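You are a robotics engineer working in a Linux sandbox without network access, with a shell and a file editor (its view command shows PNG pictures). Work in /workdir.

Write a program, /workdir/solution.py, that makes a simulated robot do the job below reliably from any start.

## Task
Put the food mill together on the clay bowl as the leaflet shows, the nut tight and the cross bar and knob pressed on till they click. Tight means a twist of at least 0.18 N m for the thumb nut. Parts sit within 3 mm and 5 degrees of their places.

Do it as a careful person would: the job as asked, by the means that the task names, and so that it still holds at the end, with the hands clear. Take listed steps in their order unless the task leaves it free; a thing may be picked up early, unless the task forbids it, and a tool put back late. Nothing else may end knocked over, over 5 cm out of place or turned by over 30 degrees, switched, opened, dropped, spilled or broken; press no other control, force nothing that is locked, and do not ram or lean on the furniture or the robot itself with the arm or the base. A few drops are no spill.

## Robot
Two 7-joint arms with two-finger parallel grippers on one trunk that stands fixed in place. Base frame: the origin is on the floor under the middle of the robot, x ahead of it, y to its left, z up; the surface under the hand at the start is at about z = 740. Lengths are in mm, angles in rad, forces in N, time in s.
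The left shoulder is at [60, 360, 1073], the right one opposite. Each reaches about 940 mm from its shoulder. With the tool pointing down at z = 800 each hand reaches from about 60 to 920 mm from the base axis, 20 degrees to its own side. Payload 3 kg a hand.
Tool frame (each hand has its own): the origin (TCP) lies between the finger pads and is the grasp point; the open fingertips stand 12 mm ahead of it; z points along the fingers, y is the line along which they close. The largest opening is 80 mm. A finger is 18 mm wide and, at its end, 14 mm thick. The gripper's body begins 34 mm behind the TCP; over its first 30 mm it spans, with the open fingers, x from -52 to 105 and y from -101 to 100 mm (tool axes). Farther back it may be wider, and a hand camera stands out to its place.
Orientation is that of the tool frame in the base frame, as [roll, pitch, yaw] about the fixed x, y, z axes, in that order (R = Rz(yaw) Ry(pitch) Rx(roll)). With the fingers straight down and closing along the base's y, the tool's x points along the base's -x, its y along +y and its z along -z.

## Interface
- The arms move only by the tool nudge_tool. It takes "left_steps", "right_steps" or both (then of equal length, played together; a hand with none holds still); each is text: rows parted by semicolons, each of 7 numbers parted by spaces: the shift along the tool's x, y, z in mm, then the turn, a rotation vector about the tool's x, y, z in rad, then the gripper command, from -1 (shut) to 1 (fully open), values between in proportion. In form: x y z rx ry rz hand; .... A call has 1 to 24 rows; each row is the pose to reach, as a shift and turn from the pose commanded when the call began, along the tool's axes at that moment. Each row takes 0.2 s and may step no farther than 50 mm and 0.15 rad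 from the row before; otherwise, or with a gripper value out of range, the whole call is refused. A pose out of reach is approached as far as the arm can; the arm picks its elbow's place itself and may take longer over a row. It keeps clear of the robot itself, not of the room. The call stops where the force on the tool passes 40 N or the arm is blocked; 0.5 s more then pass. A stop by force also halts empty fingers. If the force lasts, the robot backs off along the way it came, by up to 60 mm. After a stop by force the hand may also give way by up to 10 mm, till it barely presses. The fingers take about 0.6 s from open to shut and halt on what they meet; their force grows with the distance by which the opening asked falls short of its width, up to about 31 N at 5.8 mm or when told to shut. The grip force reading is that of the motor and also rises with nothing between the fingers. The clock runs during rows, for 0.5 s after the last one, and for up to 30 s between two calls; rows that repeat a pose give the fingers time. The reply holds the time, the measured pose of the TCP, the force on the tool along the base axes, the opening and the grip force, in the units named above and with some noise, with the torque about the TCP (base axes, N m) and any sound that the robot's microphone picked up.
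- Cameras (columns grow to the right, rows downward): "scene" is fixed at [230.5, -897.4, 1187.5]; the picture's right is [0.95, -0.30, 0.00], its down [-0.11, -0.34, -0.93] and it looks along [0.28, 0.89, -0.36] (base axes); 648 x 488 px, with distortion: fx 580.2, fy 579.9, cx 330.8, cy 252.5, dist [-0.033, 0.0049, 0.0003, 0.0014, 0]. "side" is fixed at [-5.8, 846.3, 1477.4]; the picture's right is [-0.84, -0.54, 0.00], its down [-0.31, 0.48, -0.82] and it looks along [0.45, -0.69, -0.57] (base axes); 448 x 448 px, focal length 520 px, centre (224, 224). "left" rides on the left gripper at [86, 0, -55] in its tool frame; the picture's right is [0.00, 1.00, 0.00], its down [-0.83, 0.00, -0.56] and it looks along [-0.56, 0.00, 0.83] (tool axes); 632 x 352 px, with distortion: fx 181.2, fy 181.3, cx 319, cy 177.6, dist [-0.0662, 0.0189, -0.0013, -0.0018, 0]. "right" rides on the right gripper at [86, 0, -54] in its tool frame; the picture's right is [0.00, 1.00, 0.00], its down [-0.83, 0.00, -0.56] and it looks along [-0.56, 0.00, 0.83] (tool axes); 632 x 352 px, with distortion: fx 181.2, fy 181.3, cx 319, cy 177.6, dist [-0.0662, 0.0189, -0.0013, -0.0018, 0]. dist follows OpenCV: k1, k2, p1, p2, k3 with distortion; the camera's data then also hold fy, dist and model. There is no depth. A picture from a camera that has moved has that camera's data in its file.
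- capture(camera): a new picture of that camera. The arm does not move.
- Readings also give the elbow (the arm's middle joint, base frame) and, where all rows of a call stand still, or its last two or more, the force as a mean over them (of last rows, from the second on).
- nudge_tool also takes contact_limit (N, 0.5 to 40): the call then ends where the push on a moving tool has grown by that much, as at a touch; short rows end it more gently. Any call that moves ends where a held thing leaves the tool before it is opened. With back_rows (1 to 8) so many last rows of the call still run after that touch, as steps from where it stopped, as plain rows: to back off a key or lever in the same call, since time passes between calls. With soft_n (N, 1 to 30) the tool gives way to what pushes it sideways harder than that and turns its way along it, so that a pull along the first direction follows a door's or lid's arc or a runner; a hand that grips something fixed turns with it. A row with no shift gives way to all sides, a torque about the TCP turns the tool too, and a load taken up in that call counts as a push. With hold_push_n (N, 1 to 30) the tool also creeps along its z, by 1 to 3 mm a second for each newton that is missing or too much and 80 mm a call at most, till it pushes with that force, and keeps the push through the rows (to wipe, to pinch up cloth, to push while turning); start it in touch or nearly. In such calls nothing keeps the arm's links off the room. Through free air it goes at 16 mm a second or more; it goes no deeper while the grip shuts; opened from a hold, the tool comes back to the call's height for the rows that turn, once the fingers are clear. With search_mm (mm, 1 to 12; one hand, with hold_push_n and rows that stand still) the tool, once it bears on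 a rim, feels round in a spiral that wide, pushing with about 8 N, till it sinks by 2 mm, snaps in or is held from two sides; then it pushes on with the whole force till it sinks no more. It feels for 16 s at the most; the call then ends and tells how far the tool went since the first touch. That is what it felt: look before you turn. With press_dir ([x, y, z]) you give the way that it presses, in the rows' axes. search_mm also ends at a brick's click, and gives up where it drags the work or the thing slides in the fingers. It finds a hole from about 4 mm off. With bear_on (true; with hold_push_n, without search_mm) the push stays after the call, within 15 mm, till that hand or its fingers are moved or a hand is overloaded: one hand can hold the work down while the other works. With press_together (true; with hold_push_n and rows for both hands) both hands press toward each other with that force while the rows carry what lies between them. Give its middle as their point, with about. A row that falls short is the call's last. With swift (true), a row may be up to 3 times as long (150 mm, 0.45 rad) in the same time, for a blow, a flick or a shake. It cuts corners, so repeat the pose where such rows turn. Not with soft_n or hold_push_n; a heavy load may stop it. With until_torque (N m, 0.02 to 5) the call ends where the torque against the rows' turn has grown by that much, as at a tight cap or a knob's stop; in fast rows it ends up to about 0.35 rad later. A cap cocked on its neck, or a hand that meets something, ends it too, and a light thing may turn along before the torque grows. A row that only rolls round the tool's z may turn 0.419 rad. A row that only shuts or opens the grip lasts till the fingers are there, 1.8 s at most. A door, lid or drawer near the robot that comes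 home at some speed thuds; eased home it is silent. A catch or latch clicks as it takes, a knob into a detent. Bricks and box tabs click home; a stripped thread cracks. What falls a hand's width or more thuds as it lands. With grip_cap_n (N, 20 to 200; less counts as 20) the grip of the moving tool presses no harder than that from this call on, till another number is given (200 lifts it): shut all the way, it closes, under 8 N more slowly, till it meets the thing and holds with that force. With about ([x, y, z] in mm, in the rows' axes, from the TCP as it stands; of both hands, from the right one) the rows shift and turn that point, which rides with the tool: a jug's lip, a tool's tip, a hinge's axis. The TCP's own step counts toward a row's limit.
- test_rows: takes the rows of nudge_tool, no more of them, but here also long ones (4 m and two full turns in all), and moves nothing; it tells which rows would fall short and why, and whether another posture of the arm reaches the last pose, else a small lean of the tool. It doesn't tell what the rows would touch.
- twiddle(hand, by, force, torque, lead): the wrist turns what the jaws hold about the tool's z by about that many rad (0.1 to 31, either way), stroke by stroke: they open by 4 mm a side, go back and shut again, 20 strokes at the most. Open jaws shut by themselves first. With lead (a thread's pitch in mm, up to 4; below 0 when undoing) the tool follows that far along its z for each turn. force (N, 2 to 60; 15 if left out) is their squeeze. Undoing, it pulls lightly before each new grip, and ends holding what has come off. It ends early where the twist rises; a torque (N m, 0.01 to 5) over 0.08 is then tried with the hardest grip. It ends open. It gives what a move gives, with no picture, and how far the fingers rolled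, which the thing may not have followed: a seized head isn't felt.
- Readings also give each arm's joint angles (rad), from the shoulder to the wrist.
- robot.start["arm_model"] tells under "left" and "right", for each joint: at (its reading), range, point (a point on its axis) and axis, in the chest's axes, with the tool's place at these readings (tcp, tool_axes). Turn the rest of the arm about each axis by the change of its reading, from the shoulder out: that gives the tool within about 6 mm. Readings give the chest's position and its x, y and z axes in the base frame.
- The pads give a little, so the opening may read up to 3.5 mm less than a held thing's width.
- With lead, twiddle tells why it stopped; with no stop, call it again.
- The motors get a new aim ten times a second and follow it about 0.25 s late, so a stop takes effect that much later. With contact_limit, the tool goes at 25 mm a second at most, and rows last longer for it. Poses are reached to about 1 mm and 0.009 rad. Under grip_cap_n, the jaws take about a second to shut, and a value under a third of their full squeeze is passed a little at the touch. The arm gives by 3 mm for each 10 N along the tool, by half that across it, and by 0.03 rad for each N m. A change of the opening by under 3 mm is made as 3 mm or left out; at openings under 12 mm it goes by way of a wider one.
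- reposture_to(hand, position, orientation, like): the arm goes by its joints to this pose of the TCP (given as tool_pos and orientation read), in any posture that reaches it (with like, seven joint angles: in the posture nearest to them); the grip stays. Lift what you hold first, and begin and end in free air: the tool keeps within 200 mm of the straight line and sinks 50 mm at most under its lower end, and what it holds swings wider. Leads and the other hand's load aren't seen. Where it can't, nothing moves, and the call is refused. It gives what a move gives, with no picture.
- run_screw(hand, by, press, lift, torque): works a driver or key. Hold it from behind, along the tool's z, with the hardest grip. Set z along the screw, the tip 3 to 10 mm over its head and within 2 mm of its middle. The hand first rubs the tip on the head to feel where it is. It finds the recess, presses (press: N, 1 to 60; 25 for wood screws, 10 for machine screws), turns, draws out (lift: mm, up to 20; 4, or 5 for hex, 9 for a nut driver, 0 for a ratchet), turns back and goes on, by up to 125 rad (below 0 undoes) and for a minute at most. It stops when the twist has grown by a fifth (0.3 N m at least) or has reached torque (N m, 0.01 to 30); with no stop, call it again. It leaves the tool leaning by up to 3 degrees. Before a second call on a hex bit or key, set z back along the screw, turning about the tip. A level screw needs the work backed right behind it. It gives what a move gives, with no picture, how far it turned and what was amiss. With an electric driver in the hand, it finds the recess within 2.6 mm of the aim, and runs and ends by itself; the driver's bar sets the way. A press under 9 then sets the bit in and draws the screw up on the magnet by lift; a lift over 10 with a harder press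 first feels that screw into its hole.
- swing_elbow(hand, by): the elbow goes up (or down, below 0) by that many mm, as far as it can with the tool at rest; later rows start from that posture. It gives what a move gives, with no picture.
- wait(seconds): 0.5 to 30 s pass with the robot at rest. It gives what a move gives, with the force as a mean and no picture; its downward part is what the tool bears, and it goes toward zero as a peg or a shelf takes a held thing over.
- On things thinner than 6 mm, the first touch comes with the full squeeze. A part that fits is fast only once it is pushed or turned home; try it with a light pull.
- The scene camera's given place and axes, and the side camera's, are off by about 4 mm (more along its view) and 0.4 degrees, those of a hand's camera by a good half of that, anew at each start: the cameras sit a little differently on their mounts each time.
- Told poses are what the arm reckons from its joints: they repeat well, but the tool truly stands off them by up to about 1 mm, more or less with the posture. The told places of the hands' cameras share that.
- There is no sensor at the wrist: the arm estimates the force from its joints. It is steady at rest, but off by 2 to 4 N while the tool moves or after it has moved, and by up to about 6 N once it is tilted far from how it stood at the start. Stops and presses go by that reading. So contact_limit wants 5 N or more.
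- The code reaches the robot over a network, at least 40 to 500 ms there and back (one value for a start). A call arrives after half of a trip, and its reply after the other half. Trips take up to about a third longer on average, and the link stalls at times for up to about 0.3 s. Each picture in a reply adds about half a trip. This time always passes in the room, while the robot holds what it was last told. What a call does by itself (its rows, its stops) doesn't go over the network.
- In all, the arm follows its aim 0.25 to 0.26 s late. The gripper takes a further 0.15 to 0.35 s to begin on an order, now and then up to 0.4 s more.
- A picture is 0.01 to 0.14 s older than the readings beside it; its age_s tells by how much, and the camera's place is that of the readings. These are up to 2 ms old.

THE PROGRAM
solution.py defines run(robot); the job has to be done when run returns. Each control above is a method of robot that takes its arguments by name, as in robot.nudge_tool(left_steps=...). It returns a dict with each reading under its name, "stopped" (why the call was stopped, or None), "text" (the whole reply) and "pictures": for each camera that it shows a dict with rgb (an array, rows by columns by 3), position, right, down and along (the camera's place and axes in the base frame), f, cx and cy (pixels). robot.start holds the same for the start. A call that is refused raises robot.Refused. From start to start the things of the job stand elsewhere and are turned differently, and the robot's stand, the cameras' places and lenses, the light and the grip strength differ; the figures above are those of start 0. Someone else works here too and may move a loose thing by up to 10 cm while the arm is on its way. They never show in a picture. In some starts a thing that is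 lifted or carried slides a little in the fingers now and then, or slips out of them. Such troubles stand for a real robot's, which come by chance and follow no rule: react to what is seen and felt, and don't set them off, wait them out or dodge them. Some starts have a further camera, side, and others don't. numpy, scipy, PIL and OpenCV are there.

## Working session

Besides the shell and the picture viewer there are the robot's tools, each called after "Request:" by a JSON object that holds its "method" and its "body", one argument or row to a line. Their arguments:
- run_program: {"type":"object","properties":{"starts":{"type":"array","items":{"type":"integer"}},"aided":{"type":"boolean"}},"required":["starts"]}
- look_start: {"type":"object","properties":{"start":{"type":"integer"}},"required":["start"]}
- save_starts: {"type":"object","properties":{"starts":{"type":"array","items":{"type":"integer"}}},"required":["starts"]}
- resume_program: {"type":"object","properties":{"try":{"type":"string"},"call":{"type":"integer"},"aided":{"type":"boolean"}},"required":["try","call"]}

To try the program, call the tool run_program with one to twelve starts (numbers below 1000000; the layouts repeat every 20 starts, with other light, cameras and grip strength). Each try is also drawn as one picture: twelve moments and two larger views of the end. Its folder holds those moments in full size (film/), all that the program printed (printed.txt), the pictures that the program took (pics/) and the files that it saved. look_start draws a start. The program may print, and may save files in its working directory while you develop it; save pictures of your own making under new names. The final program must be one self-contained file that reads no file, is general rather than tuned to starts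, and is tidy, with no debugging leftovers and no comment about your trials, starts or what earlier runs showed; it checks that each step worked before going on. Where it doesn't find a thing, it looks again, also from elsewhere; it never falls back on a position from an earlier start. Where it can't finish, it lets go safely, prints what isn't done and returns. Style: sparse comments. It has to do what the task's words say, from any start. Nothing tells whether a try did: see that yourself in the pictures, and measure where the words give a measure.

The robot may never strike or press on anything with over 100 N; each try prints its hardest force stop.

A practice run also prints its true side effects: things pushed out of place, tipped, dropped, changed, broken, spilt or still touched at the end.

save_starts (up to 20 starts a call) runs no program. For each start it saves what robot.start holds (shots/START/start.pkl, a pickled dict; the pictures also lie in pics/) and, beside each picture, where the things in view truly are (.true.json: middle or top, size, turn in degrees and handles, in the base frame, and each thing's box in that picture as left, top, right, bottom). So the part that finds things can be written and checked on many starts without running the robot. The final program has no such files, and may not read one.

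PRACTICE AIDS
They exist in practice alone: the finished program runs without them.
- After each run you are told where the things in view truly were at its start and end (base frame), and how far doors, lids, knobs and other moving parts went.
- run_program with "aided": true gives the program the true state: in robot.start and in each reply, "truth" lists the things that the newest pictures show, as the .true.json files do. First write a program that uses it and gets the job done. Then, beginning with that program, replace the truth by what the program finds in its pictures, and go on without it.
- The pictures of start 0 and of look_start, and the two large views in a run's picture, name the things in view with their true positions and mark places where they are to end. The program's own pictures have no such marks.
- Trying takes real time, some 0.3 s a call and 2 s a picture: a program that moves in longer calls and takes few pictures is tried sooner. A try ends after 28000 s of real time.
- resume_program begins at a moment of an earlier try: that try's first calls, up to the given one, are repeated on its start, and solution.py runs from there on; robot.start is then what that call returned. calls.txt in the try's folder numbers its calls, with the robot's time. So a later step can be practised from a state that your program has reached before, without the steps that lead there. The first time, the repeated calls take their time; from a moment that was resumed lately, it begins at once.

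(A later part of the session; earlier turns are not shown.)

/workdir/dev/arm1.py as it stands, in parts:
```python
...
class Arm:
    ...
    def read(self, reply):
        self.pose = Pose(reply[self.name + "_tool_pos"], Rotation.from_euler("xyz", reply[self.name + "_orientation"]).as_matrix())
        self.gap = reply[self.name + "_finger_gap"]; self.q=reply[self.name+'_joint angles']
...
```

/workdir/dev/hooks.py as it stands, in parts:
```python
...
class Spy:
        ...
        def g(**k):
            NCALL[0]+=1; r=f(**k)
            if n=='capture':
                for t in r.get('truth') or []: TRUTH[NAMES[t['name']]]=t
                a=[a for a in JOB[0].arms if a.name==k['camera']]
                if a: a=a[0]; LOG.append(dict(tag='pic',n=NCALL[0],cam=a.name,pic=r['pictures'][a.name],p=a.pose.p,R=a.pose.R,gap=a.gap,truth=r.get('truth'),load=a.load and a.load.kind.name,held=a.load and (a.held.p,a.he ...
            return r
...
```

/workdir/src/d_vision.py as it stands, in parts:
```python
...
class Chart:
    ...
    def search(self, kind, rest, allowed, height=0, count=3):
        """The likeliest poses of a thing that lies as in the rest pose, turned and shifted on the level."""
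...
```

```bash
cd /workdir && awk '/#467 stroke 24/,/#527 mill/' runs/032_start42/log.txt | cut -c8-220 | sed "s/'until_torque'/ut/; s/'grip_cap_n'/cap/"; awk '/#527 inspect/,/#573 mill/' runs/032_start42/log.txt | cut -c8-220 | sed "s/'until_torque'/ut/; s/'grip_cap_n'/cap/" | sed -n 6,45p
```

```text
#467 stroke 24 [0.05 0.02] 7.20 
  768.2 #468 r n5 (535.3 30.0 897.6 y128.5 t0.0,0.1) err 0.5 0.003 gap 32.8 F[1.2, 1.6, -1.7]  
  769.8 #469 r n2 (535.4 30.4 897.3 y128.0 t0.0,0.1) err 0.8 0.007 gap 24.5 F[-0.5, 0.6, -1.5] {cap: 20} 
  770.5 #470 r n1 (535.9 32.7 897.5 y128.0 t0.1,0.3) err 0.9 0.008 gap 23.8 F[-1.2, -3.3, -0.4]  
  771.5 #471 r n2 (535.6 32.9 897.2 y86.2 t-0.1,-0.1) err 0.7 0.007 gap 23.8 F[0.1, -2.7, -0.9] {ut: 0.6} 
  772.2 #472 r n1 (535.1 31.2 897.1 y86.4 t-0.1,-0.2) err 1.7 0.005 gap 23.8 F[-0.9, 3.4, -1.5]  
  773.4 #473 r n2 (535.7 29.7 897.3 y86.4 t-0.1,-0.2) err 0.2 0.005 gap 32.8 F[-0.1, 1.8, -1.2]  
#473 stroke 25 [0.21] 7.20 
  774.8 #474 l n2 (539.9 101.2 896.2 y-93.6 t3.2,49.6) err 0.4 0.003 gap 13.0 F[1.5, 0.0, 0.2] {cap: 20} 
  775.9 #475 r n3 (535.4 29.9 897.4 y128.4 t-0.0,-0.1) err 0.3 0.003 gap 32.8 F[1.6, 1.7, -2.1]  
  777.3 #476 r n2 (535.5 29.8 897.5 y128.3 t-0.1,-0.2) err 0.2 0.004 gap 23.4 F[1.9, 1.3, -1.4] {cap: 200} 
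  778.0 #477 r n1 (535.4 29.8 897.4 y117.6 t-0.0,-0.2) err 0.2 0.007 gap 23.4 F[0.0, 1.0, -0.1] {ut: 0.6} 
  778.8 #478 r n1 (534.8 30.0 897.3 y107.4 t-0.0,-0.3) err 0.8 0.005 gap 23.4 F[-1.7, 0.5, -2.6] {ut: 0.6} 
  779.6 #479 r n1 (534.4 30.4 897.3 y97.3 t-0.1,-0.3) err 1.4 0.007 gap 23.4 F[-3.0, 0.5, -2.1] {ut: 0.6} 
  780.9 #480 r n2 (535.3 30.0 897.3 y96.8 t-0.1,-0.3) err 0.5 0.006 gap 33.5 F[0.0, -0.5, -1.9]  
#480 stroke 26 [0.07 0.19 0.32] 13.00 
  782.1 #481 r n3 (535.3 29.6 897.4 y128.3 t0.1,-0.2) err 0.2 0.004 gap 33.5 F[0.4, 0.2, -1.4]  
  783.4 #482 r n2 (535.3 29.7 897.3 y128.2 t-0.0,-0.1) err 0.3 0.004 gap 24.8 F[1.6, -0.2, -1.2] {cap: 200} 
  784.2 #483 r n1 (535.0 29.7 897.2 y117.8 t0.0,-0.2) err 0.6 0.005 gap 24.8 F[-0.9, 1.3, -1.1] {ut: 0.6} 
  785.0 #484 r n1 (535.1 29.9 897.2 y107.3 t0.1,-0.3) err 0.6 0.007 gap 24.8 F[-1.6, 4.0, -0.5] {ut: 0.6} 
  785.7 #485 r n1 (534.9 29.9 897.2 y97.1 t0.1,-0.4) err 0.7 0.007 gap 24.8 F[-1.5, 2.6, -0.9] {ut: 0.6} 
  786.5 #486 r n1 (534.7 29.8 897.3 y86.3 t-0.1,-0.3) err 0.9 0.007 gap 24.8 F[-2.5, 1.7, -1.6] {ut: 0.6} 
  787.2 #487 r n1 (534.8 29.8 897.3 y76.1 t-0.0,-0.3) err 0.8 0.005 gap 24.8 F[0.0, 1.9, -1.2] {ut: 0.6} 
  788.0 #488 r n1 (535.0 29.7 897.3 y65.6 t0.2,-0.4) err 0.6 0.008 gap 24.8 F[-3.0, 2.0, -1.1] {ut: 0.6} 
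  788.7 #489 r n1 (534.7 29.9 897.3 y55.3 t-0.1,-0.3) err 0.9 0.006 gap 24.8 F[-3.2, 2.0, 0.8] {ut: 0.6} 
  789.5 #490 r n1 (534.6 30.0 897.3 y44.9 t-0.1,-0.4) err 1.0 0.008 gap 24.8 F[-3.4, 1.9, 0.3] {ut: 0.6} 
  791.2 #491 r n2 (535.5 29.6 897.0 y44.4 t-0.1,-0.3) err 0.4 0.009 gap 33.1 F[-0.1, 1.7, 0.2]  
#491 stroke 27 [0.09 0.09 0.11 0.13 0.11 0.19 0.16 0.21] 13.00 
  792.7 #492 r n5 (535.4 30.3 896.9 y128.3 t0.0,0.0) err 0.9 0.001 gap 33.1 F[0.0, 0.4, -1.3]  
  794.1 #493 r n2 (535.6 29.9 897.0 y128.1 t0.1,0.1) err 0.5 0.005 gap 25.2 F[1.0, 0.4, -1.5] {cap: 200} 
  795.6 #494 r n1 (535.1 30.0 897.0 y117.8 t0.1,-0.1) err 0.7 0.004 gap 24.8 F[0.2, 0.8, -1.7] {ut: 0.6} 
  796.4 #495 r n1 (535.6 30.1 897.8 y107.0 t0.2,-0.2) err 0.6 0.010 gap 23.4 F[-1.8, 2.2, -1.4] {ut: 0.6} 
  797.1 #496 r n1 (534.0 30.8 897.4 y97.1 t0.1,-0.2) err 1.9 0.004 gap 23.4 F[-3.7, 1.8, -3.5] {ut: 0.6} 
  797.9 #497 r n1 (534.0 31.0 897.4 y86.9 t0.4,-0.0) err 2.1 0.009 gap 23.4 F[-5.0, -0.4, -2.0] {ut: 0.6} 
  798.6 #498 r n1 (533.6 31.2 897.8 y76.4 t0.2,-0.1) err 2.5 0.007 gap 23.4 F[-3.4, 2.4, -0.6] {ut: 0.6} 
  799.4 #499 r n1 (533.5 31.2 897.6 y66.0 t-0.1,-0.1) err 2.6 0.006 gap 23.4 F[-2.7, 2.7, -0.8] {ut: 0.6} 
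  800.1 #500 r n1 (533.1 31.5 897.7 y55.8 t0.3,-0.2) err 3.1 0.012 gap 23.4 F[-4.6, 0.1, -2.2] {ut: 0.6} 
  803.1 #501 r n2 (532.6 31.5 896.4 y54.9 t0.1,-0.3) err 3.6 0.007 gap 33.5 F[-0.8, 1.3, -2.7]  
#501 stroke 28 [0.04 -0.04 0.20 0.22 0.23 0.26 0.30] 13.00 
  804.6 #502 r n5 (535.8 30.0 897.8 y128.4 t0.1,0.1) err 0.6 0.002 gap 33.5 F[0.9, 1.4, -1.7]  
  806.0 #503 r n2 (535.7 30.2 897.7 y127.8 t0.1,0.1) err 0.7 0.010 gap 25.2 F[0.8, 1.8, -1.4] {cap: 200} 
  806.8 #504 r n1 (534.7 29.9 897.5 y117.9 t0.2,-0.0) err 0.9 0.004 gap 25.2 F[-2.6, -1.8, -1.1] {ut: 0.6} 
  807.5 #505 r n1 (535.5 30.0 897.5 y106.9 t0.4,0.0) err 0.4 0.012 gap 23.4 F[0.3, -1.5, 0.2] {ut: 0.6} 
  808.3 #506 r n1 (533.1 31.0 897.3 y97.2 t-0.0,-0.1) err 2.8 0.004 gap 23.4 F[-5.2, 0.5, -0.7] {ut: 0.6} 
  809.2 #507 r n1 (532.9 30.9 897.1 y86.9 t0.1,-0.0) err 3.0 0.006 gap 23.4 F[-5.5, 0.7, 0.5] {ut: 0.6} 
  811.4 #508 r n2 (531.9 31.0 897.1 y87.4 t-0.1,0.1) err 3.9 0.015 gap 33.5 F[0.8, 1.3, -1.0]  
#508 stroke 29 [0.12 -0.06 0.26 0.28] 13.00 
  812.8 #509 r n3 (535.0 30.1 897.0 y128.6 t-0.2,0.1) err 0.9 0.005 gap 33.5 F[-0.5, 1.3, 1.3]  
  814.1 #510 r n2 (535.5 30.1 897.0 y128.0 t-0.2,0.1) err 0.7 0.007 gap 23.8 F[1.0, 1.5, 0.5] {cap: 200} 
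  814.9 #511 r n1 (534.7 29.0 897.1 y118.3 t0.2,-0.1) err 1.1 0.007 gap 24.5 F[-3.3, -2.1, 0.9] {ut: 0.6} 
  815.8 #512 r n1 (535.8 29.4 896.9 y107.1 t0.3,-0.0) err 0.6 0.009 gap 0.0 F[1.0, -1.5, -1.3] {ut: 0.6} ['stopped in row 1 (right hand): the held thing left the tool; the commanded pose is now the mea
  817.3 #513 r n2 (535.7 29.4 896.9 y107.2 t0.3,-0.0) err 0.1 0.002 gap 33.1 F[0.5, 0.2, -1.3]  
#513 stroke 30 [0.26 0.01] 13.00 
  818.3 #514 r n2 (535.4 29.7 897.4 y128.7 t-0.1,0.2) err 0.2 0.006 gap 33.1 F[0.5, 1.5, -1.6]  
  819.8 #515 r n2 (535.6 29.2 897.3 y128.6 t-0.1,0.2) err 0.4 0.006 gap 0.0 F[0.4, 1.4, -1.6] {cap: 200} 
#515 TROUBLE the nut is not on its stud 
  821.4 #516 r n2 (535.6 29.3 897.2 y128.6 t-0.1,0.2) err 0.4 0.006 gap 29.9 F[-0.1, 2.1, -1.6]  
  823.0 #517 r n5 (535.5 29.3 947.1 y128.5 t-0.0,0.2) err 0.5 0.004 gap 29.9 F[0.2, 2.4, -2.3]  
  827.9 #518 r n21 (536.0 -340.3 947.9 y61.0 t2.3,4.4) err 1.2 0.004 gap 29.9 F[0.1, 0.9, -0.7]  
  832.7 #519 r n21 (360.2 -540.2 1074.4 y0.2 t9.5,-0.1) err 0.7 0.005 gap 29.9 F[0.2, 2.9, -0.6]  
  834.0 #520 l n2 (540.2 101.3 896.4 y-93.6 t3.1,49.6) err 0.4 0.002 gap 30.2 F[-0.1, -0.7, 0.1]  
  835.6 #521 l n5 (542.2 145.3 921.4 y-93.5 t3.0,49.6) err 0.6 0.001 gap 30.2 F[0.0, -2.5, -1.2]  
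  839.9 #522 l n18 (492.9 398.4 920.6 y-44.1 t-16.4,15.7) err 1.1 0.004 gap 30.2 F[0.8, -0.9, -2.0]  
  844.0 #523 l n18 (360.7 540.1 1073.9 y0.1 t9.5,0.2) err 1.3 0.006 gap 30.2 F[2.8, -0.7, -0.8]  
  849.0 #524 l n22 (534.6 64.8 977.9 y-0.1 t9.6,0.2) err 0.9 0.004 gap 30.2 F[1.0, -0.9, -0.7]  
  850.6 #526 l n4 (534.9 -4.9 977.8 y0.1 t9.6,0.2) err 0.6 0.004 gap 30.2 F[-0.1, 0.5, -0.9]  
#527 mill hopper 0.55 (524.9 47.0 791.8 y81.5 t-0.0,0.0)  TRUE(525.9 47.9 791 y82 t0)
  864.9 #533 l n8 (534.0 117.5 895.9 y-96.8 t5.8,49.3) err 0.7 0.002 gap 30.2 F[1.3, 2.2, 0.9] {'contact_limit': 8} 
  866.4 #534 l n2 (534.1 117.5 896.0 y-96.8 t5.8,49.3) err 0.7 0.002 gap 13.0 F[1.5, 2.2, 0.7]  
  867.2 #535 l n1 (534.1 117.5 896.0 y-96.8 t5.8,49.3) err 0.7 0.002 gap 13.0 F[1.5, 2.2, 0.6]  
  872.8 #536 r n24 (525.2 45.7 958.3 y83.2 t0.2,0.1) err 0.8 0.004 gap 36.0 F[1.0, 0.7, 0.1]  
  873.9 #537 r n3 (525.5 45.9 923.4 y83.2 t0.2,-0.0) err 0.8 0.004 gap 36.0 F[-0.6, 1.3, -0.6]  
  874.9 #538 r n2 (525.2 46.2 924.7 y83.1 t-0.3,0.2) err 0.8 0.006 gap 36.0 F[-0.1, 1.5, -1.7]  
  875.8 #539 r n2 (525.1 46.1 923.9 y83.1 t0.2,-0.1) err 0.1 0.004 gap 36.0 F[0.7, 0.4, -0.8]  
  877.8 #540 r n7 (524.5 46.5 898.6 y83.1 t0.2,-0.0) err 0.7 0.004 gap 36.0 F[-0.5, 0.8, -0.8] {'contact_limit': 8} 
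  879.0 #541 r n3 (524.3 46.5 899.1 y125.5 t-0.0,0.1) err 0.8 0.009 gap 36.0 F[-0.8, -0.2, -0.4]  
  880.5 #542 r n2 (524.5 46.3 899.0 y125.3 t0.0,0.1) err 0.5 0.006 gap 24.8 F[-1.0, 0.2, -0.9] {cap: 20} 
  882.1 #543 r n2 (523.5 46.5 898.5 y83.5 t0.2,-0.2) err 1.6 0.008 gap 24.1 F[-3.5, 2.1, -0.6] {ut: 0.6} 
  883.5 #544 r n2 (524.2 46.1 898.4 y83.5 t-0.3,0.0) err 1.0 0.008 gap 33.1 F[-1.2, 1.2, -1.1]  
#544 stroke 1 [0.16] 13.00 
  884.6 #545 r n3 (525.4 46.4 899.1 y125.5 t-0.2,-0.2) err 0.6 0.011 gap 33.1 F[-0.6, 2.0, -2.5]  
  886.0 #546 r n2 (524.6 46.5 898.5 y125.4 t-0.2,-0.2) err 0.6 0.009 gap 24.5 F[-0.7, 1.2, -1.9] {cap: 200} 
  886.7 #547 r n1 (524.4 45.6 898.3 y115.0 t-0.1,-0.2) err 1.0 0.008 gap 24.8 F[-2.4, -0.7, 0.2] {ut: 0.6} 
  887.5 #548 r n1 (524.1 45.8 898.1 y104.5 t0.0,0.0) err 1.2 0.007 gap 25.2 F[-1.8, -0.8, -0.3] {ut: 0.6} 
  888.4 #549 r n1 (525.0 46.1 898.5 y93.8 t-0.1,0.1) err 0.3 0.004 gap 23.8 F[1.8, 1.4, -1.9] {ut: 0.6} 
  889.1 #550 r n1 (522.7 47.0 898.2 y84.1 t-0.0,0.1) err 2.5 0.016 gap 23.8 F[-4.0, 1.0, -2.0] {ut: 0.6} 
  890.7 #551 r n2 (522.5 47.0 898.2 y84.0 t-0.1,0.1) err 2.7 0.014 gap 33.5 F[0.4, 0.6, -1.3]  
#551 stroke 2 [0.25 0.12 -0.03 0.32] 13.00 
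  891.8 #552 r n3 (525.2 46.1 898.7 y125.2 t-0.3,0.0) err 0.3 0.006 gap 33.5 F[0.3, 1.4, -0.5]  
  893.2 #553 r n2 (524.6 46.4 898.7 y125.2 t-0.2,0.1) err 0.5 0.004 gap 24.1 F[0.1, 2.0, -1.7] {cap: 200} 
  894.0 #554 r n1 (523.7 45.7 898.6 y115.2 t-0.1,0.2) err 1.4 0.012 gap 24.8 F[-3.8, -0.6, -1.2] {ut: 0.6} 
  894.8 #555 r n1 (523.7 45.2 898.3 y104.5 t-0.0,-0.0) err 1.7 0.007 gap 25.2 F[-2.7, -2.0, -0.3] {ut: 0.6} 
  895.6 #556 r n1 (524.9 46.1 898.4 y93.5 t0.2,0.1) err 0.2 0.005 gap 23.8 F[-2.5, 1.1, -1.8] {ut: 0.6} 
  896.3 #557 r n1 (522.4 46.8 898.1 y84.1 t0.1,-0.1) err 2.7 0.016 gap 23.8 F[-3.5, 0.2, 0.9] {ut: 0.6} 
  897.9 #558 r n2 (522.1 46.8 898.0 y83.9 t0.0,-0.0) err 3.0 0.013 gap 33.5 F[0.9, -0.2, -0.2]  
#558 stroke 3 [0.27 0.16 -0.05 0.29] 13.00 
  899.1 #559 r n3 (525.1 46.1 898.8 y125.3 t-0.1,0.0) err 0.5 0.006 gap 33.5 F[-0.1, 2.0, -0.8]  
  900.4 #560 r n2 (524.6 46.6 898.4 y125.3 t-0.1,0.0) err 0.6 0.006 gap 24.1 F[0.1, 1.5, -1.1] {cap: 200} 
  901.2 #561 r n1 (523.4 46.3 898.3 y115.3 t0.0,0.0) err 1.6 0.013 gap 24.8 F[-3.5, -1.8, -0.5] {ut: 0.6} 
  903.0 #562 r n2 (523.3 46.1 898.3 y115.2 t0.0,0.0) err 1.7 0.011 gap 32.8 F[-0.2, 0.0, -1.6]  
#562 stroke 4 [0.29] 13.00 
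  904.3 #563 r n2 (523.3 46.1 898.3 y115.2 t0.0,0.0) err 1.7 0.011 gap 46.8 F[-0.2, 0.1, -1.7]  
  905.9 #564 r n5 (524.4 46.1 948.3 y114.7 t-0.0,-0.0) err 0.6 0.002 gap 46.8 F[1.0, 1.2, -2.3]  
  911.4 #565 r n24 (360.3 -540.0 1074.2 y-0.2 t9.5,0.1) err 0.9 0.005 gap 46.8 F[0.8, 3.3, -2.7]  
  912.8 #566 l n2 (533.9 117.5 896.3 y-96.9 t5.9,49.3) err 0.4 0.002 gap 29.9 F[2.2, 0.3, 0.3]  
  914.3 #567 l n5 (538.7 161.0 921.3 y-96.9 t5.9,49.3) err 0.2 0.002 gap 29.9 F[1.4, -1.5, -0.7]  
  918.8 #568 l n19 (487.0 402.4 921.6 y-45.8 t-15.7,16.1) err 0.4 0.004 gap 29.9 F[0.4, -1.9, -1.3]  
```

```bash
cd /workdir && cat > tmp/snug.py <<'E'
import sys,re
for r in sys.argv[1:]:
    L=open(r+'/log.txt').read().split('\n'); gaps=[]; on=False; out=[]; mills=[]
    for l in L:
        if 'until_torque' in l: gaps.append(re.search(r'gap ([\d.]+)',l)[1])
        if ' mill hopper' in l and 'TRUE' in l: last=re.search(r'TRUE\((\S+ \S+) \S+ (\S+)',l)
        if 'inspect nut' in l: mills.append(last[1]+' '+last[2])
        m=re.search(r'stroke (\d+) \[(.*)\] ([\d.]+)',l)
        if m:
            t=list(map(float,m[2].split())); on=on or max(t)>.15
            if on: out.append(f'   {m[1]}{"p" if float(m[3])<9 else " "} '+' '.join(f'{a:.2f}/{g[1:]}' for a,g in zip(t,gaps)))
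            gaps=[]
    print(r,' -> '.join(mills)); print('\n'.join(out))
E
python3 tmp/snug.py runs/030_start1 runs/030_start24 runs/030_start26 runs/031_start{0,16,33,35} runs/032_start{26,46,47,57}
```

```text
runs/030_start1 522.9 185.0 y105 -> 520.9 186.0 y105
   26p 0.19/5.5
   27  0.10/5.1 0.10/5.1 0.09/5.1 0.14/5.1 0.14/5.1 0.16/5.1 -0.02/3.6 0.10/3.6
   28  0.23/4.1 0.25/4.1
   29  -0.01/3.6 0.19/3.6 0.24/3.6
   30  0.29/5.1
runs/030_start24 689.1 173.0 y-105 -> 689.9 170.3 y-106
   29p 0.14/5.2 0.18/5.2
   30  -0.01/3.5 0.06/3.5 0.06/3.5 0.10/3.5 0.14/3.5 0.14/3.5 0.15/3.5 0.22/3.5
   31  0.18/4.2 0.20/4.2 0.24/4.2 0.25/4.2
   32  0.34/5.2
   33  0.28/5.2
runs/030_start26 636.8 20.3 y-60 -> 638.2 19.6 y-61
   26p 0.21/5.5
   27  0.08/5.2 0.12/5.2 0.14/5.2 0.18/5.2 0.14/5.2 0.05/4.5 0.08/3.5 0.20/3.5
   28  0.18/4.1 0.22/4.1 0.23/4.1 0.26/4.1
   29  0.26/4.8
   30  0.27/3.8
runs/031_start0 461.4 96.1 y-72 -> 465.6 93.4 y-73 -> 465.6 93.4 y-73
   26p 0.05/3.6 0.21/3.8
   27  0.08/4.3 0.10/4.3 0.09/4.3 0.15/4.3 0.16/4.3 0.18/4.3 0.19/4.3 0.24/4.3
   28  0.28/5.0
   29  0.18/4.2 0.21/4.2 0.23/4.2 0.21/4.2 0.22/4.3 0.25/4.3 0.21/5.3 0.01/4.9
   30  0.34/3.6
   31  0.20/3.6 0.40/3.6
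   32  0.00/3.6 0.39/3.6
runs/031_start16 551.5 20.0 y90 -> 549.5 22.7 y89
   11p 0.07/5.5 0.16/5.5
   12  -0.01/4.8 -0.01/4.8 -0.00/4.8 0.01/4.8 -0.00/4.8 -0.01/4.8 -0.00/4.8 -0.00/4.8
   13  0.03/3.5 0.03/3.5 0.02/3.5 0.03/3.5 0.03/3.5 0.01/3.5 0.03/3.5 0.02/3.5
   14p 0.04/3.7 0.05/3.7
   15p 0.09/3.7 0.06/3.7
   16p 0.01/3.7 -0.01/3.7
   17p 0.05/3.8 0.02/3.7
   18p -0.02/3.7 -0.02/3.7
   19p -0.05/3.7 -0.03/3.7
   20p 0.04/3.8 -0.00/3.7
   21p -0.06/3.7 -0.01/3.7
   22p 0.01/3.7 -0.03/3.7
   23p -0.02/3.7 -0.01/3.7
   24p -0.01/3.7 0.02/3.7
   25p 0.02/3.7 0.00/3.7
   26p 0.18/5.2
   27  0.05/4.4 -0.02/3.5 0.05/3.5 0.10/3.5 0.12/3.5 0.10/3.5 0.14/3.5 0.18/3.5
   28  0.18/4.2 0.17/4.2 0.20/4.2 0.24/4.2 0.26/4.2 0.30/4.2
   29  0.27/3.5 0.35/3.5
   30  -0.09/4.1 0.35/3.5
runs/031_start33 671.6 133.6 y-107 -> 671.4 132.9 y-108
   19p 0.16/3.8
   20  0.01/3.7 -0.01/3.7 0.00/3.7 0.01/3.7 0.00/3.7 0.00/3.7 0.02/3.7 0.03/3.7
   21  0.02/4.2 0.04/4.2 0.05/4.2 0.02/4.2 0.03/4.2 0.04/4.1 0.04/4.1 0.05/4.1
   22p -0.01/5.2 -0.02/5.2
   23p 0.16/5.5
   24  0.02/5.4 0.02/5.4 0.02/5.4 0.02/5.4 -0.00/5.4 0.01/5.4 0.02/5.4 0.01/5.4
   25  0.01/5.0 0.02/5.0 0.03/5.0 0.01/5.0 0.02/5.0 0.02/5.0 0.03/5.0 0.01/5.0
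   26p 0.07/3.7 0.09/3.7
   27p -0.03/4.1 0.06/5.5
   28p 0.18/5.4
   29  0.02/4.8 -0.06/4.4 -0.04/3.7 -0.03/3.5 0.03/3.5 0.03/3.5 0.06/3.5 0.04/3.5
   30  0.18/4.4 0.15/4.4 0.16/4.4 0.20/4.4 0.21/4.4 0.25/4.4 0.23/4.7 0.16/5.4
   31  -0.09/3.7 0.25/3.7 0.31/3.7
   32  0.18/5.2 0.10/3.7 0.37/3.7
   33  0.12/5.2 0.04/3.7 0.29/3.7
runs/031_start35 572.9 42.0 y105 -> 569.6 45.4 y103
   27p 0.09/5.2 0.16/4.9
   28  0.14/5.2 0.17/5.2 0.16/5.2 0.16/5.2 0.17/5.2 0.23/5.2 0.24/5.2 0.24/5.2
   29  0.12/4.9 0.05/3.7 0.31/3.4
   30  0.24/4.9 0.19/5.2 0.05/4.3 0.36/3.4
   31  0.21/3.7 0.26/3.7 0.31/3.7
runs/032_start26 637.9 16.0 y105 -> 634.8 19.7 y104
   25p 0.16/3.8
   26  0.04/3.5 0.06/3.5 0.07/3.5 0.10/3.5 0.15/3.5 0.16/3.5 0.22/3.5 0.25/3.5
   27  0.20/4.1 0.23/4.1 0.27/4.1 0.27/4.1 0.23/4.1 0.34/4.1
   28  0.18/3.5 0.43/3.5
   29  -0.00/3.5 0.28/3.5 0.33/4.1
runs/032_start46 638.8 16.7 y104 -> 636.8 17.7 y104
   24p 0.09/3.7 0.16/3.7
   25  0.28/3.7
   26  0.05/3.4 0.06/3.4 0.08/3.4 0.13/3.4 0.15/3.4 0.18/3.4 0.20/3.4 0.21/3.4
   27  0.24/4.0 0.26/4.0 0.35/4.0
   28  0.12/4.9 -0.01/3.4 0.31/3.4
   29  0.19/5.2 0.01/3.4 0.30/3.4
runs/032_start47 770.6 58.6 y-107 -> 770.6 57.6 y-107
   25p 0.10/3.8 0.20/4.0
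   26  0.06/4.5 0.07/4.2 0.06/4.2 0.08/4.2 0.09/4.2 0.13/4.2 0.16/4.2 0.17/4.2
   27  0.26/5.0 0.29/5.0
   28  0.27/3.5 0.32/3.5
   29  -0.06/4.0 0.27/3.5 0.30/3.5
runs/032_start57 590.5 161.0 y-90 -> 589.5 161.7 y-89
   25p 0.05/3.8 0.17/4.4
   26  0.12/4.9 0.13/4.9 0.14/4.9 0.14/4.9 0.18/4.9 0.18/4.9 0.22/4.9 0.24/4.9
   27  0.22/5.1 0.25/5.1 0.13/4.6 0.18/3.3 0.29/3.3
   28  0.37/3.3
   29  0.25/3.3 0.32/3.3
```

```bash
cd /workdir && awk '/options bar/,/inspect bar/' runs/032_start47/log.txt | cut -c1-200 | sed "s/'contact_limit'/cl/; s/'grip_cap_n'/cap/; s/^      \. */ /" | sed -n 10,60p; awk '/options bar/,/inspect bar/' runs/032_start26/log.txt | grep -v '^      \.' | cut -c1-150
```

```text
 353.8 #200 l n2 (614.1 -235.0 794.1 y-88.3 t-0.3,11.7) err 0.7 0.006 gap 37.5 F[0.1, 0.1, 0.1]  
 353.8 #200 grasp bar (614.1 -241.1 764.0 y-88.2 t-0.5,11.5)  TRUE(614.0 -241.0 755 y-88 t0)
 356.3 #201 l n9 (614.5 -240.8 763.9 y-88.3 t-0.3,11.7) err 0.5 0.006 gap 37.5 F[0.1, -0.9, -1.1] {cl: 7} 
 357.6 #202 l n2 (614.6 -240.6 763.9 y-88.3 t-0.4,11.3) err 0.7 0.004 gap 23.8 F[0.1, -1.0, -1.0] {cap: 200} 
 359.2 #203 l n5 (613.8 -241.1 788.9 y-88.3 t-0.4,11.4) err 0.3 0.002 gap 23.8 F[0.1, -0.9, -2.7]  
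 362.6 #204 l n12 (681.4 -120.2 899.4 y-96.1 t1.1,11.3) err 1.2 0.004 gap 23.8 F[0.0, -2.3, -1.4]  
 365.8 #205 l n13 (739.8 69.7 926.8 y-107.3 t3.3,10.8) err 0.8 0.005 gap 23.8 F[-0.2, -1.1, -3.3]  
 367.6 #207 l n5 (793.7 53.2 927.4 y-107.3 t3.2,10.9) err 0.3 0.006 gap 23.8 F[-0.9, 0.7, -0.5]  
 369.1 #209 l n4 (770.8 59.7 918.9 y-107.3 t3.3,10.8) err 0.4 0.005 gap 23.8 F[1.5, -2.0, -1.8]  
 369.1 #210 hold bar (-0.2 0.0 9.6 y180.0 t0.1,-0.0) [0.66 (-0.1 -0.0 9.2 y179.9 t-0.1,-0.0)] [0.70 (-1.4 -0.0 9.4 y179.9 t0.0,-0.0)] 
 369.1 #210 mill hopper 0.63 (770.7 59.3 791.5 y-106.3 t0.1,0.0)  TRUE(770.4 58.9 791 y-108 t0)
 369.1 #210 refine paddle 0.89 (771.0 59.5 797.7 y72.0 t0.1,0.1)  TRUE(771.0 59.0 797 y-108 t0)
 369.1 #210 seat bar (770.8 59.4 861.5 y73.7 t0.0,0.0) (770.9 59.5 870.7 y-106.3 t3.1,10.8)  TRUE(771.0 60.0 910 y-107 t0)
 370.8 #211 l n2 (770.8 59.8 918.6 y-106.3 t3.1,10.9) err 0.3 0.002 gap 23.8 F[1.2, -2.3, -1.2]  
 371.8 #212 l n2 (770.8 60.0 904.0 y-106.3 t3.1,10.9) err 0.9 0.002 gap 23.8 F[0.9, -2.5, 0.3]  
 372.8 #213 l n2 (770.6 59.0 904.6 y-106.4 t3.2,10.9) err 0.6 0.002 gap 23.8 F[-0.7, -1.4, -0.1]  
 373.7 #214 l n2 (771.0 60.1 905.6 y-106.4 t2.9,10.5) err 1.1 0.006 gap 23.8 F[0.1, -1.8, 0.3]  
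 378.8 #215 l n21 (771.6 59.0 876.2 y-106.4 t3.3,11.2) err 7.0 0.009 gap 23.8 F[1.3, -1.2, 1.1] {cl: 9} ["stopped in row 21 (left hand): the force on the tool changed by as much a
 378.8 #215 down bar [0.00 0.00 0.00] 5.49  TRUE(771.0 60.0 910 y-107 t0)
 381.4 #216 l n10 (771.3 59.0 875.8 y-106.4 t3.3,11.2) err 10.5 0.009 gap 23.8 F[1.3, -1.7, 0.4] {cl: 14} ["stopped in row 10 (left hand): the force on the tool changed by as much
 381.4 #216 press 14  (771.3 59.0 875.8 y-106.4 t3.3,11.2) 
 384.4 #217 l n11 (771.3 59.4 875.7 y-106.4 t3.0,11.3) err 12.2 0.010 gap 23.8 F[2.1, -0.8, -1.0] {cl: 18} ["stopped in row 11 (left hand): the force on the tool changed by as muc
 384.4 #217 press 18  (771.3 59.4 875.7 y-106.4 t3.0,11.3) 
 387.5 #218 l n12 (771.5 59.5 875.7 y-106.5 t3.1,11.2) err 13.7 0.008 gap 23.8 F[2.8, 0.2, -1.7] {cl: 22} ["stopped in row 12 (left hand): the force on the tool changed by as much
 387.5 #218 press 22  (771.5 59.5 875.7 y-106.5 t3.1,11.2) 
 390.9 #219 l n13 (771.5 59.3 875.7 y-106.6 t3.1,11.1) err 15.1 0.007 gap 23.8 F[0.8, 0.1, 2.8] {cl: 26} ["stopped in row 13 (left hand): the force on the tool changed by as much 
 390.9 #219 press 26  (771.5 59.3 875.7 y-106.6 t3.1,11.1) 
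 394.3 #220 l n14 (771.0 58.9 875.1 y-106.6 t3.0,10.8) err 15.9 0.005 gap 23.8 F[-9.0, 4.9, 28.0] {cl: 30} 
 394.3 #220 press 30  (771.0 58.9 875.1 y-106.6 t3.0,10.8) 
 394.3 #220 TROUBLE the bar did not click 
 396.2 #221 l n7 (770.2 59.2 908.4 y-106.2 t3.1,10.8) err 1.1 0.003 gap 23.8 F[-1.3, -1.6, -3.2]  
 402.1 #222 l n24 (474.5 -35.1 784.0 y-119.9 t5.6,9.7) err 0.6 0.003 gap 23.8 F[0.0, -1.6, -0.4]  
 402.1 #223 hold bar (-0.1 -0.0 9.2 y179.9 t-0.0,-0.0) [0.73 (-0.4 -0.0 8.9 y-179.7 t-3.2,-0.0)] [0.74 (0.0 -0.0 8.8 y-179.7 t-3.4,-0.0)] 
 403.6 #224 l n2 (474.8 -35.2 764.2 y-119.9 t4.0,7.1) err 0.8 0.003 gap 23.8 F[0.0, -0.4, -0.8]  
 406.2 #225 l n12 (474.5 -35.7 753.4 y-119.9 t4.0,7.1) err 8.5 0.003 gap 23.8 F[0.2, -1.2, -2.0] {cl: 6} ["stopped in row 10 (left hand): the force on the tool changed by as much 
 407.5 #226 l n2 (474.5 -35.7 753.4 y-119.9 t4.0,7.1) err 0.8 0.003 gap 36.8 F[-0.2, -0.9, -2.9]  
 408.9 #227 l n4 (477.7 -30.0 797.7 y-119.9 t4.0,7.1) err 0.6 0.003 gap 36.8 F[0.4, -0.5, -1.4]  
 413.0 #228 l n13 (509.2 341.2 877.9 y-54.0 t1.3,-1.2) err 0.7 0.006 gap 36.8 F[-0.7, -3.8, -1.3]  
 416.3 #229 l n13 (359.3 538.2 1075.1 y0.1 t9.6,-0.2) err 1.9 0.004 gap 36.8 F[-0.6, -2.7, -0.3]  
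 416.3 #229 options bar 69 [[4.10 left] [4.70 left]] 
 422.9 #231 l n23 (493.3 338.8 865.2 y-53.5 t3.4,-4.3) err 0.4 0.005 gap 36.8 F[1.4, -2.0, -0.5]  
 428.3 #232 l n24 (444.1 -17.6 837.9 y-120.1 t-0.1,-0.1) err 0.6 0.003 gap 36.8 F[-0.9, -2.9, -0.5]  
 429.8 #234 l n4 (505.5 -52.2 837.9 y-120.1 t-0.0,-0.2) err 0.4 0.004 gap 36.8 F[-1.4, 0.2, -2.4]  
 432.1 #236 l n4 (475.1 -36.2 798.0 y-120.1 t0.0,-0.1) err 1.2 0.003 gap 36.8 F[-0.9, -0.8, 1.5]  
 432.1 #237 search bar 0.94 (475.5 -35.4 739.5 y60.4 t0.1,0.3)  TRUE(475.0 -36.0 740 y-119 t0)
 433.9 #238 l n2 (475.3 -36.4 782.9 y-119.5 t0.2,0.1) err 1.3 0.004 gap 36.8 F[-1.3, -1.0, -0.9]  
 434.9 #239 l n2 (475.7 -35.3 782.4 y-119.7 t0.4,0.6) err 0.3 0.007 gap 36.8 F[1.2, -2.1, -1.5]  
 435.9 #240 l n2 (475.3 -35.2 782.1 y-119.6 t0.1,0.2) err 0.5 0.002 gap 36.8 F[0.9, -1.8, -0.7]  
 435.9 #240 grasp bar (475.5 -35.3 752.5 y-119.6 t0.1,0.3)  TRUE(475.0 -36.0 740 y-119 t0)
 438.2 #241 l n9 (475.9 -35.4 752.9 y-119.6 t0.1,0.2) err 0.6 0.002 gap 36.8 F[-1.0, -0.7, 0.1] {cl: 7} 
 439.6 #242 l n2 (475.7 -35.3 752.9 y-119.6 t0.0,0.1) err 0.4 0.003 gap 23.5 F[-0.7, -1.3, 0.3] {cap: 200} 
 376.6 #187 options bar 58 [[3.40 right] [3.70 right]] 
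 383.9 #194 search bar 1.17 (540.4 -214.8 755.0 y94.6 t-0.2,-0.1)  TRUE(541.0 -214.0 755 y-85 t0)
 385.7 #195 grasp bar (540.4 -214.8 768.0 y94.6 t-0.2,-0.1)  TRUE(541.0 -214.0 755 y-85 t0)
 399.5 #204 hold bar (0.3 0.0 13.8 y0.0 t-0.0,-0.0) [0.82 (-0.2 0.1 14.1 y0.2 t-0.0,0.1)] [0.79 (0.0 0.2 14.0 y0.2 t-0.0,1.3)] 
 399.5 #204 mill hopper 0.59 (637.6 16.5 791.2 y104.8 t-0.0,-0.1)  TRUE(636.9 17.0 791 y105 t0)
 399.5 #204 refine paddle 0.62 (638.5 15.3 796.9 y-75.2 t-0.0,-0.1)  TRUE(638.0 16.0 797 y-75 t0)
 399.5 #204 seat bar (638.0 15.9 861.2 y104.8 t0.0,0.0) (638.1 15.7 875.2 y105.0 t-0.1,0.0)  TRUE(638.0 17.0 911 y-75 t0)
 408.5 #209 down bar [0.00 0.00 0.00] 9.47  TRUE(638.0 17.0 911 y-75 t0)
 411.1 #211 down bar [1.20 0.00 0.00] 8.77  TRUE(638.0 17.0 911 y-75 t0)
 413.7 #213 down bar [0.60 1.04 0.00] 9.27  TRUE(638.0 17.0 911 y-75 t0)
 416.5 #215 down bar [-0.60 1.04 0.00] 9.27  TRUE(638.0 17.0 911 y-75 t0)
 419.2 #217 down bar [-1.20 0.00 0.00] 8.87  TRUE(638.0 17.0 911 y-75 t0)
 422.4 #219 down bar [-0.60 -1.04 0.00] 0.77  TRUE(638.0 17.0 911 y-75 t0)
 424.6 #220 press 14  (637.9 15.1 876.0 y105.3 t-0.2,-0.1) 
 427.2 #221 press 18  (638.0 15.1 876.0 y105.3 t-0.2,-0.1) 
 430.0 #222 press 22 heard: snap (637.8 14.9 874.6 y105.3 t-0.3,-0.1) 
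 435.7 #228 mill hopper 0.48 (638.2 15.1 791.4 y104.9 t-0.1,-0.0)  TRUE(637.9 16.0 791 y105 t0)
 435.7 #228 inspect bar 0.66 1.49 (638.6 14.6 861.4 y104.9 t0.0,0.0) (638.1 14.8 860.9 y105.1 t-3.7,-0.9)  TRUE(638.0 16.0 861 y-75 t0)
```

```bash
cd /workdir && for r in runs/03[012]_*; do grep -v '^      \.' $r/log.txt | sed -n '/inspect hopper/,/inspect bar/p' | python3 -c "
import sys,re
o=[]
for l in sys.stdin:
    m=re.search(r'mill hopper (\S+) \(\S+ \S+ \S+ y(\S+).*TRUE\(\S+ \S+ \S+ y(\S+)',l)
    if m: o.append('%+.1f'%(float(m[2])-float(m[3])))
    if 'seat bar' in l: o[-1]+='*'
    if 'down bar' in l: d=l.split(']')[1].split()[0]
    if 'press 14' in l: o.append('['+d+']')
print('$r'[5:],' '.join(o))"; done
```

```text
030_start1 -0.9 -0.8 -0.1 +0.1 -0.7 -0.6 -0.9* [0.67] -1.0
030_start24 -0.2 -0.3 +0.4 +0.1 -0.5 -0.5 -0.3* [5.08] -0.7
030_start26 -0.1 -0.3 +0.0 +0.3 -0.6 -0.9 -0.9 -1.2 -0.8* [0.27] -1.0
030_start33 
031_start0 -0.4 -0.4 -0.8 -0.7 -0.6 -0.4 -0.6* [0.55] -0.6
031_start16 -0.4 -0.4 -0.4 -0.5 +0.1 +0.1 -0.3* [0.32] -0.5
031_start26 +0.8 +0.7 +0.6 +0.6 +0.5 -0.1 +0.0 +0.1* -0.8* [0.37] -0.3
031_start33 +0.3 +0.3 +0.3 +0.4 +0.6 +0.6 -0.1* [0.95] -0.4
031_start35 -0.2 -0.4 -0.6 -0.7 -0.8 -0.8 -0.8* [0.78] -0.7
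032_start26 +0.6 +0.5 +0.8 +0.9 +0.7 +0.8 -0.2 -0.3 -0.2* [0.77] -0.1
032_start42 +0.1 +0.1 -0.1 -0.1 +0.1 +0.1 -0.1 -0.1 +0.1* [1.10] +1.1
032_start46 -0.2 -0.3 +0.3 +0.1 +0.2 +0.2 -0.3 -0.2 -0.7* [0.42] +0.2
032_start47 +0.0 +0.1 -0.1 +0.0 +0.5 +0.0 +0.0 +0.4 +0.5 +1.7* [5.49] +0.5* [1.17] +0.6
032_start57 -0.5 -0.4 -0.1 -0.2 -0.1 -0.1 -0.2 +0.9* [0.53] +0.9
```

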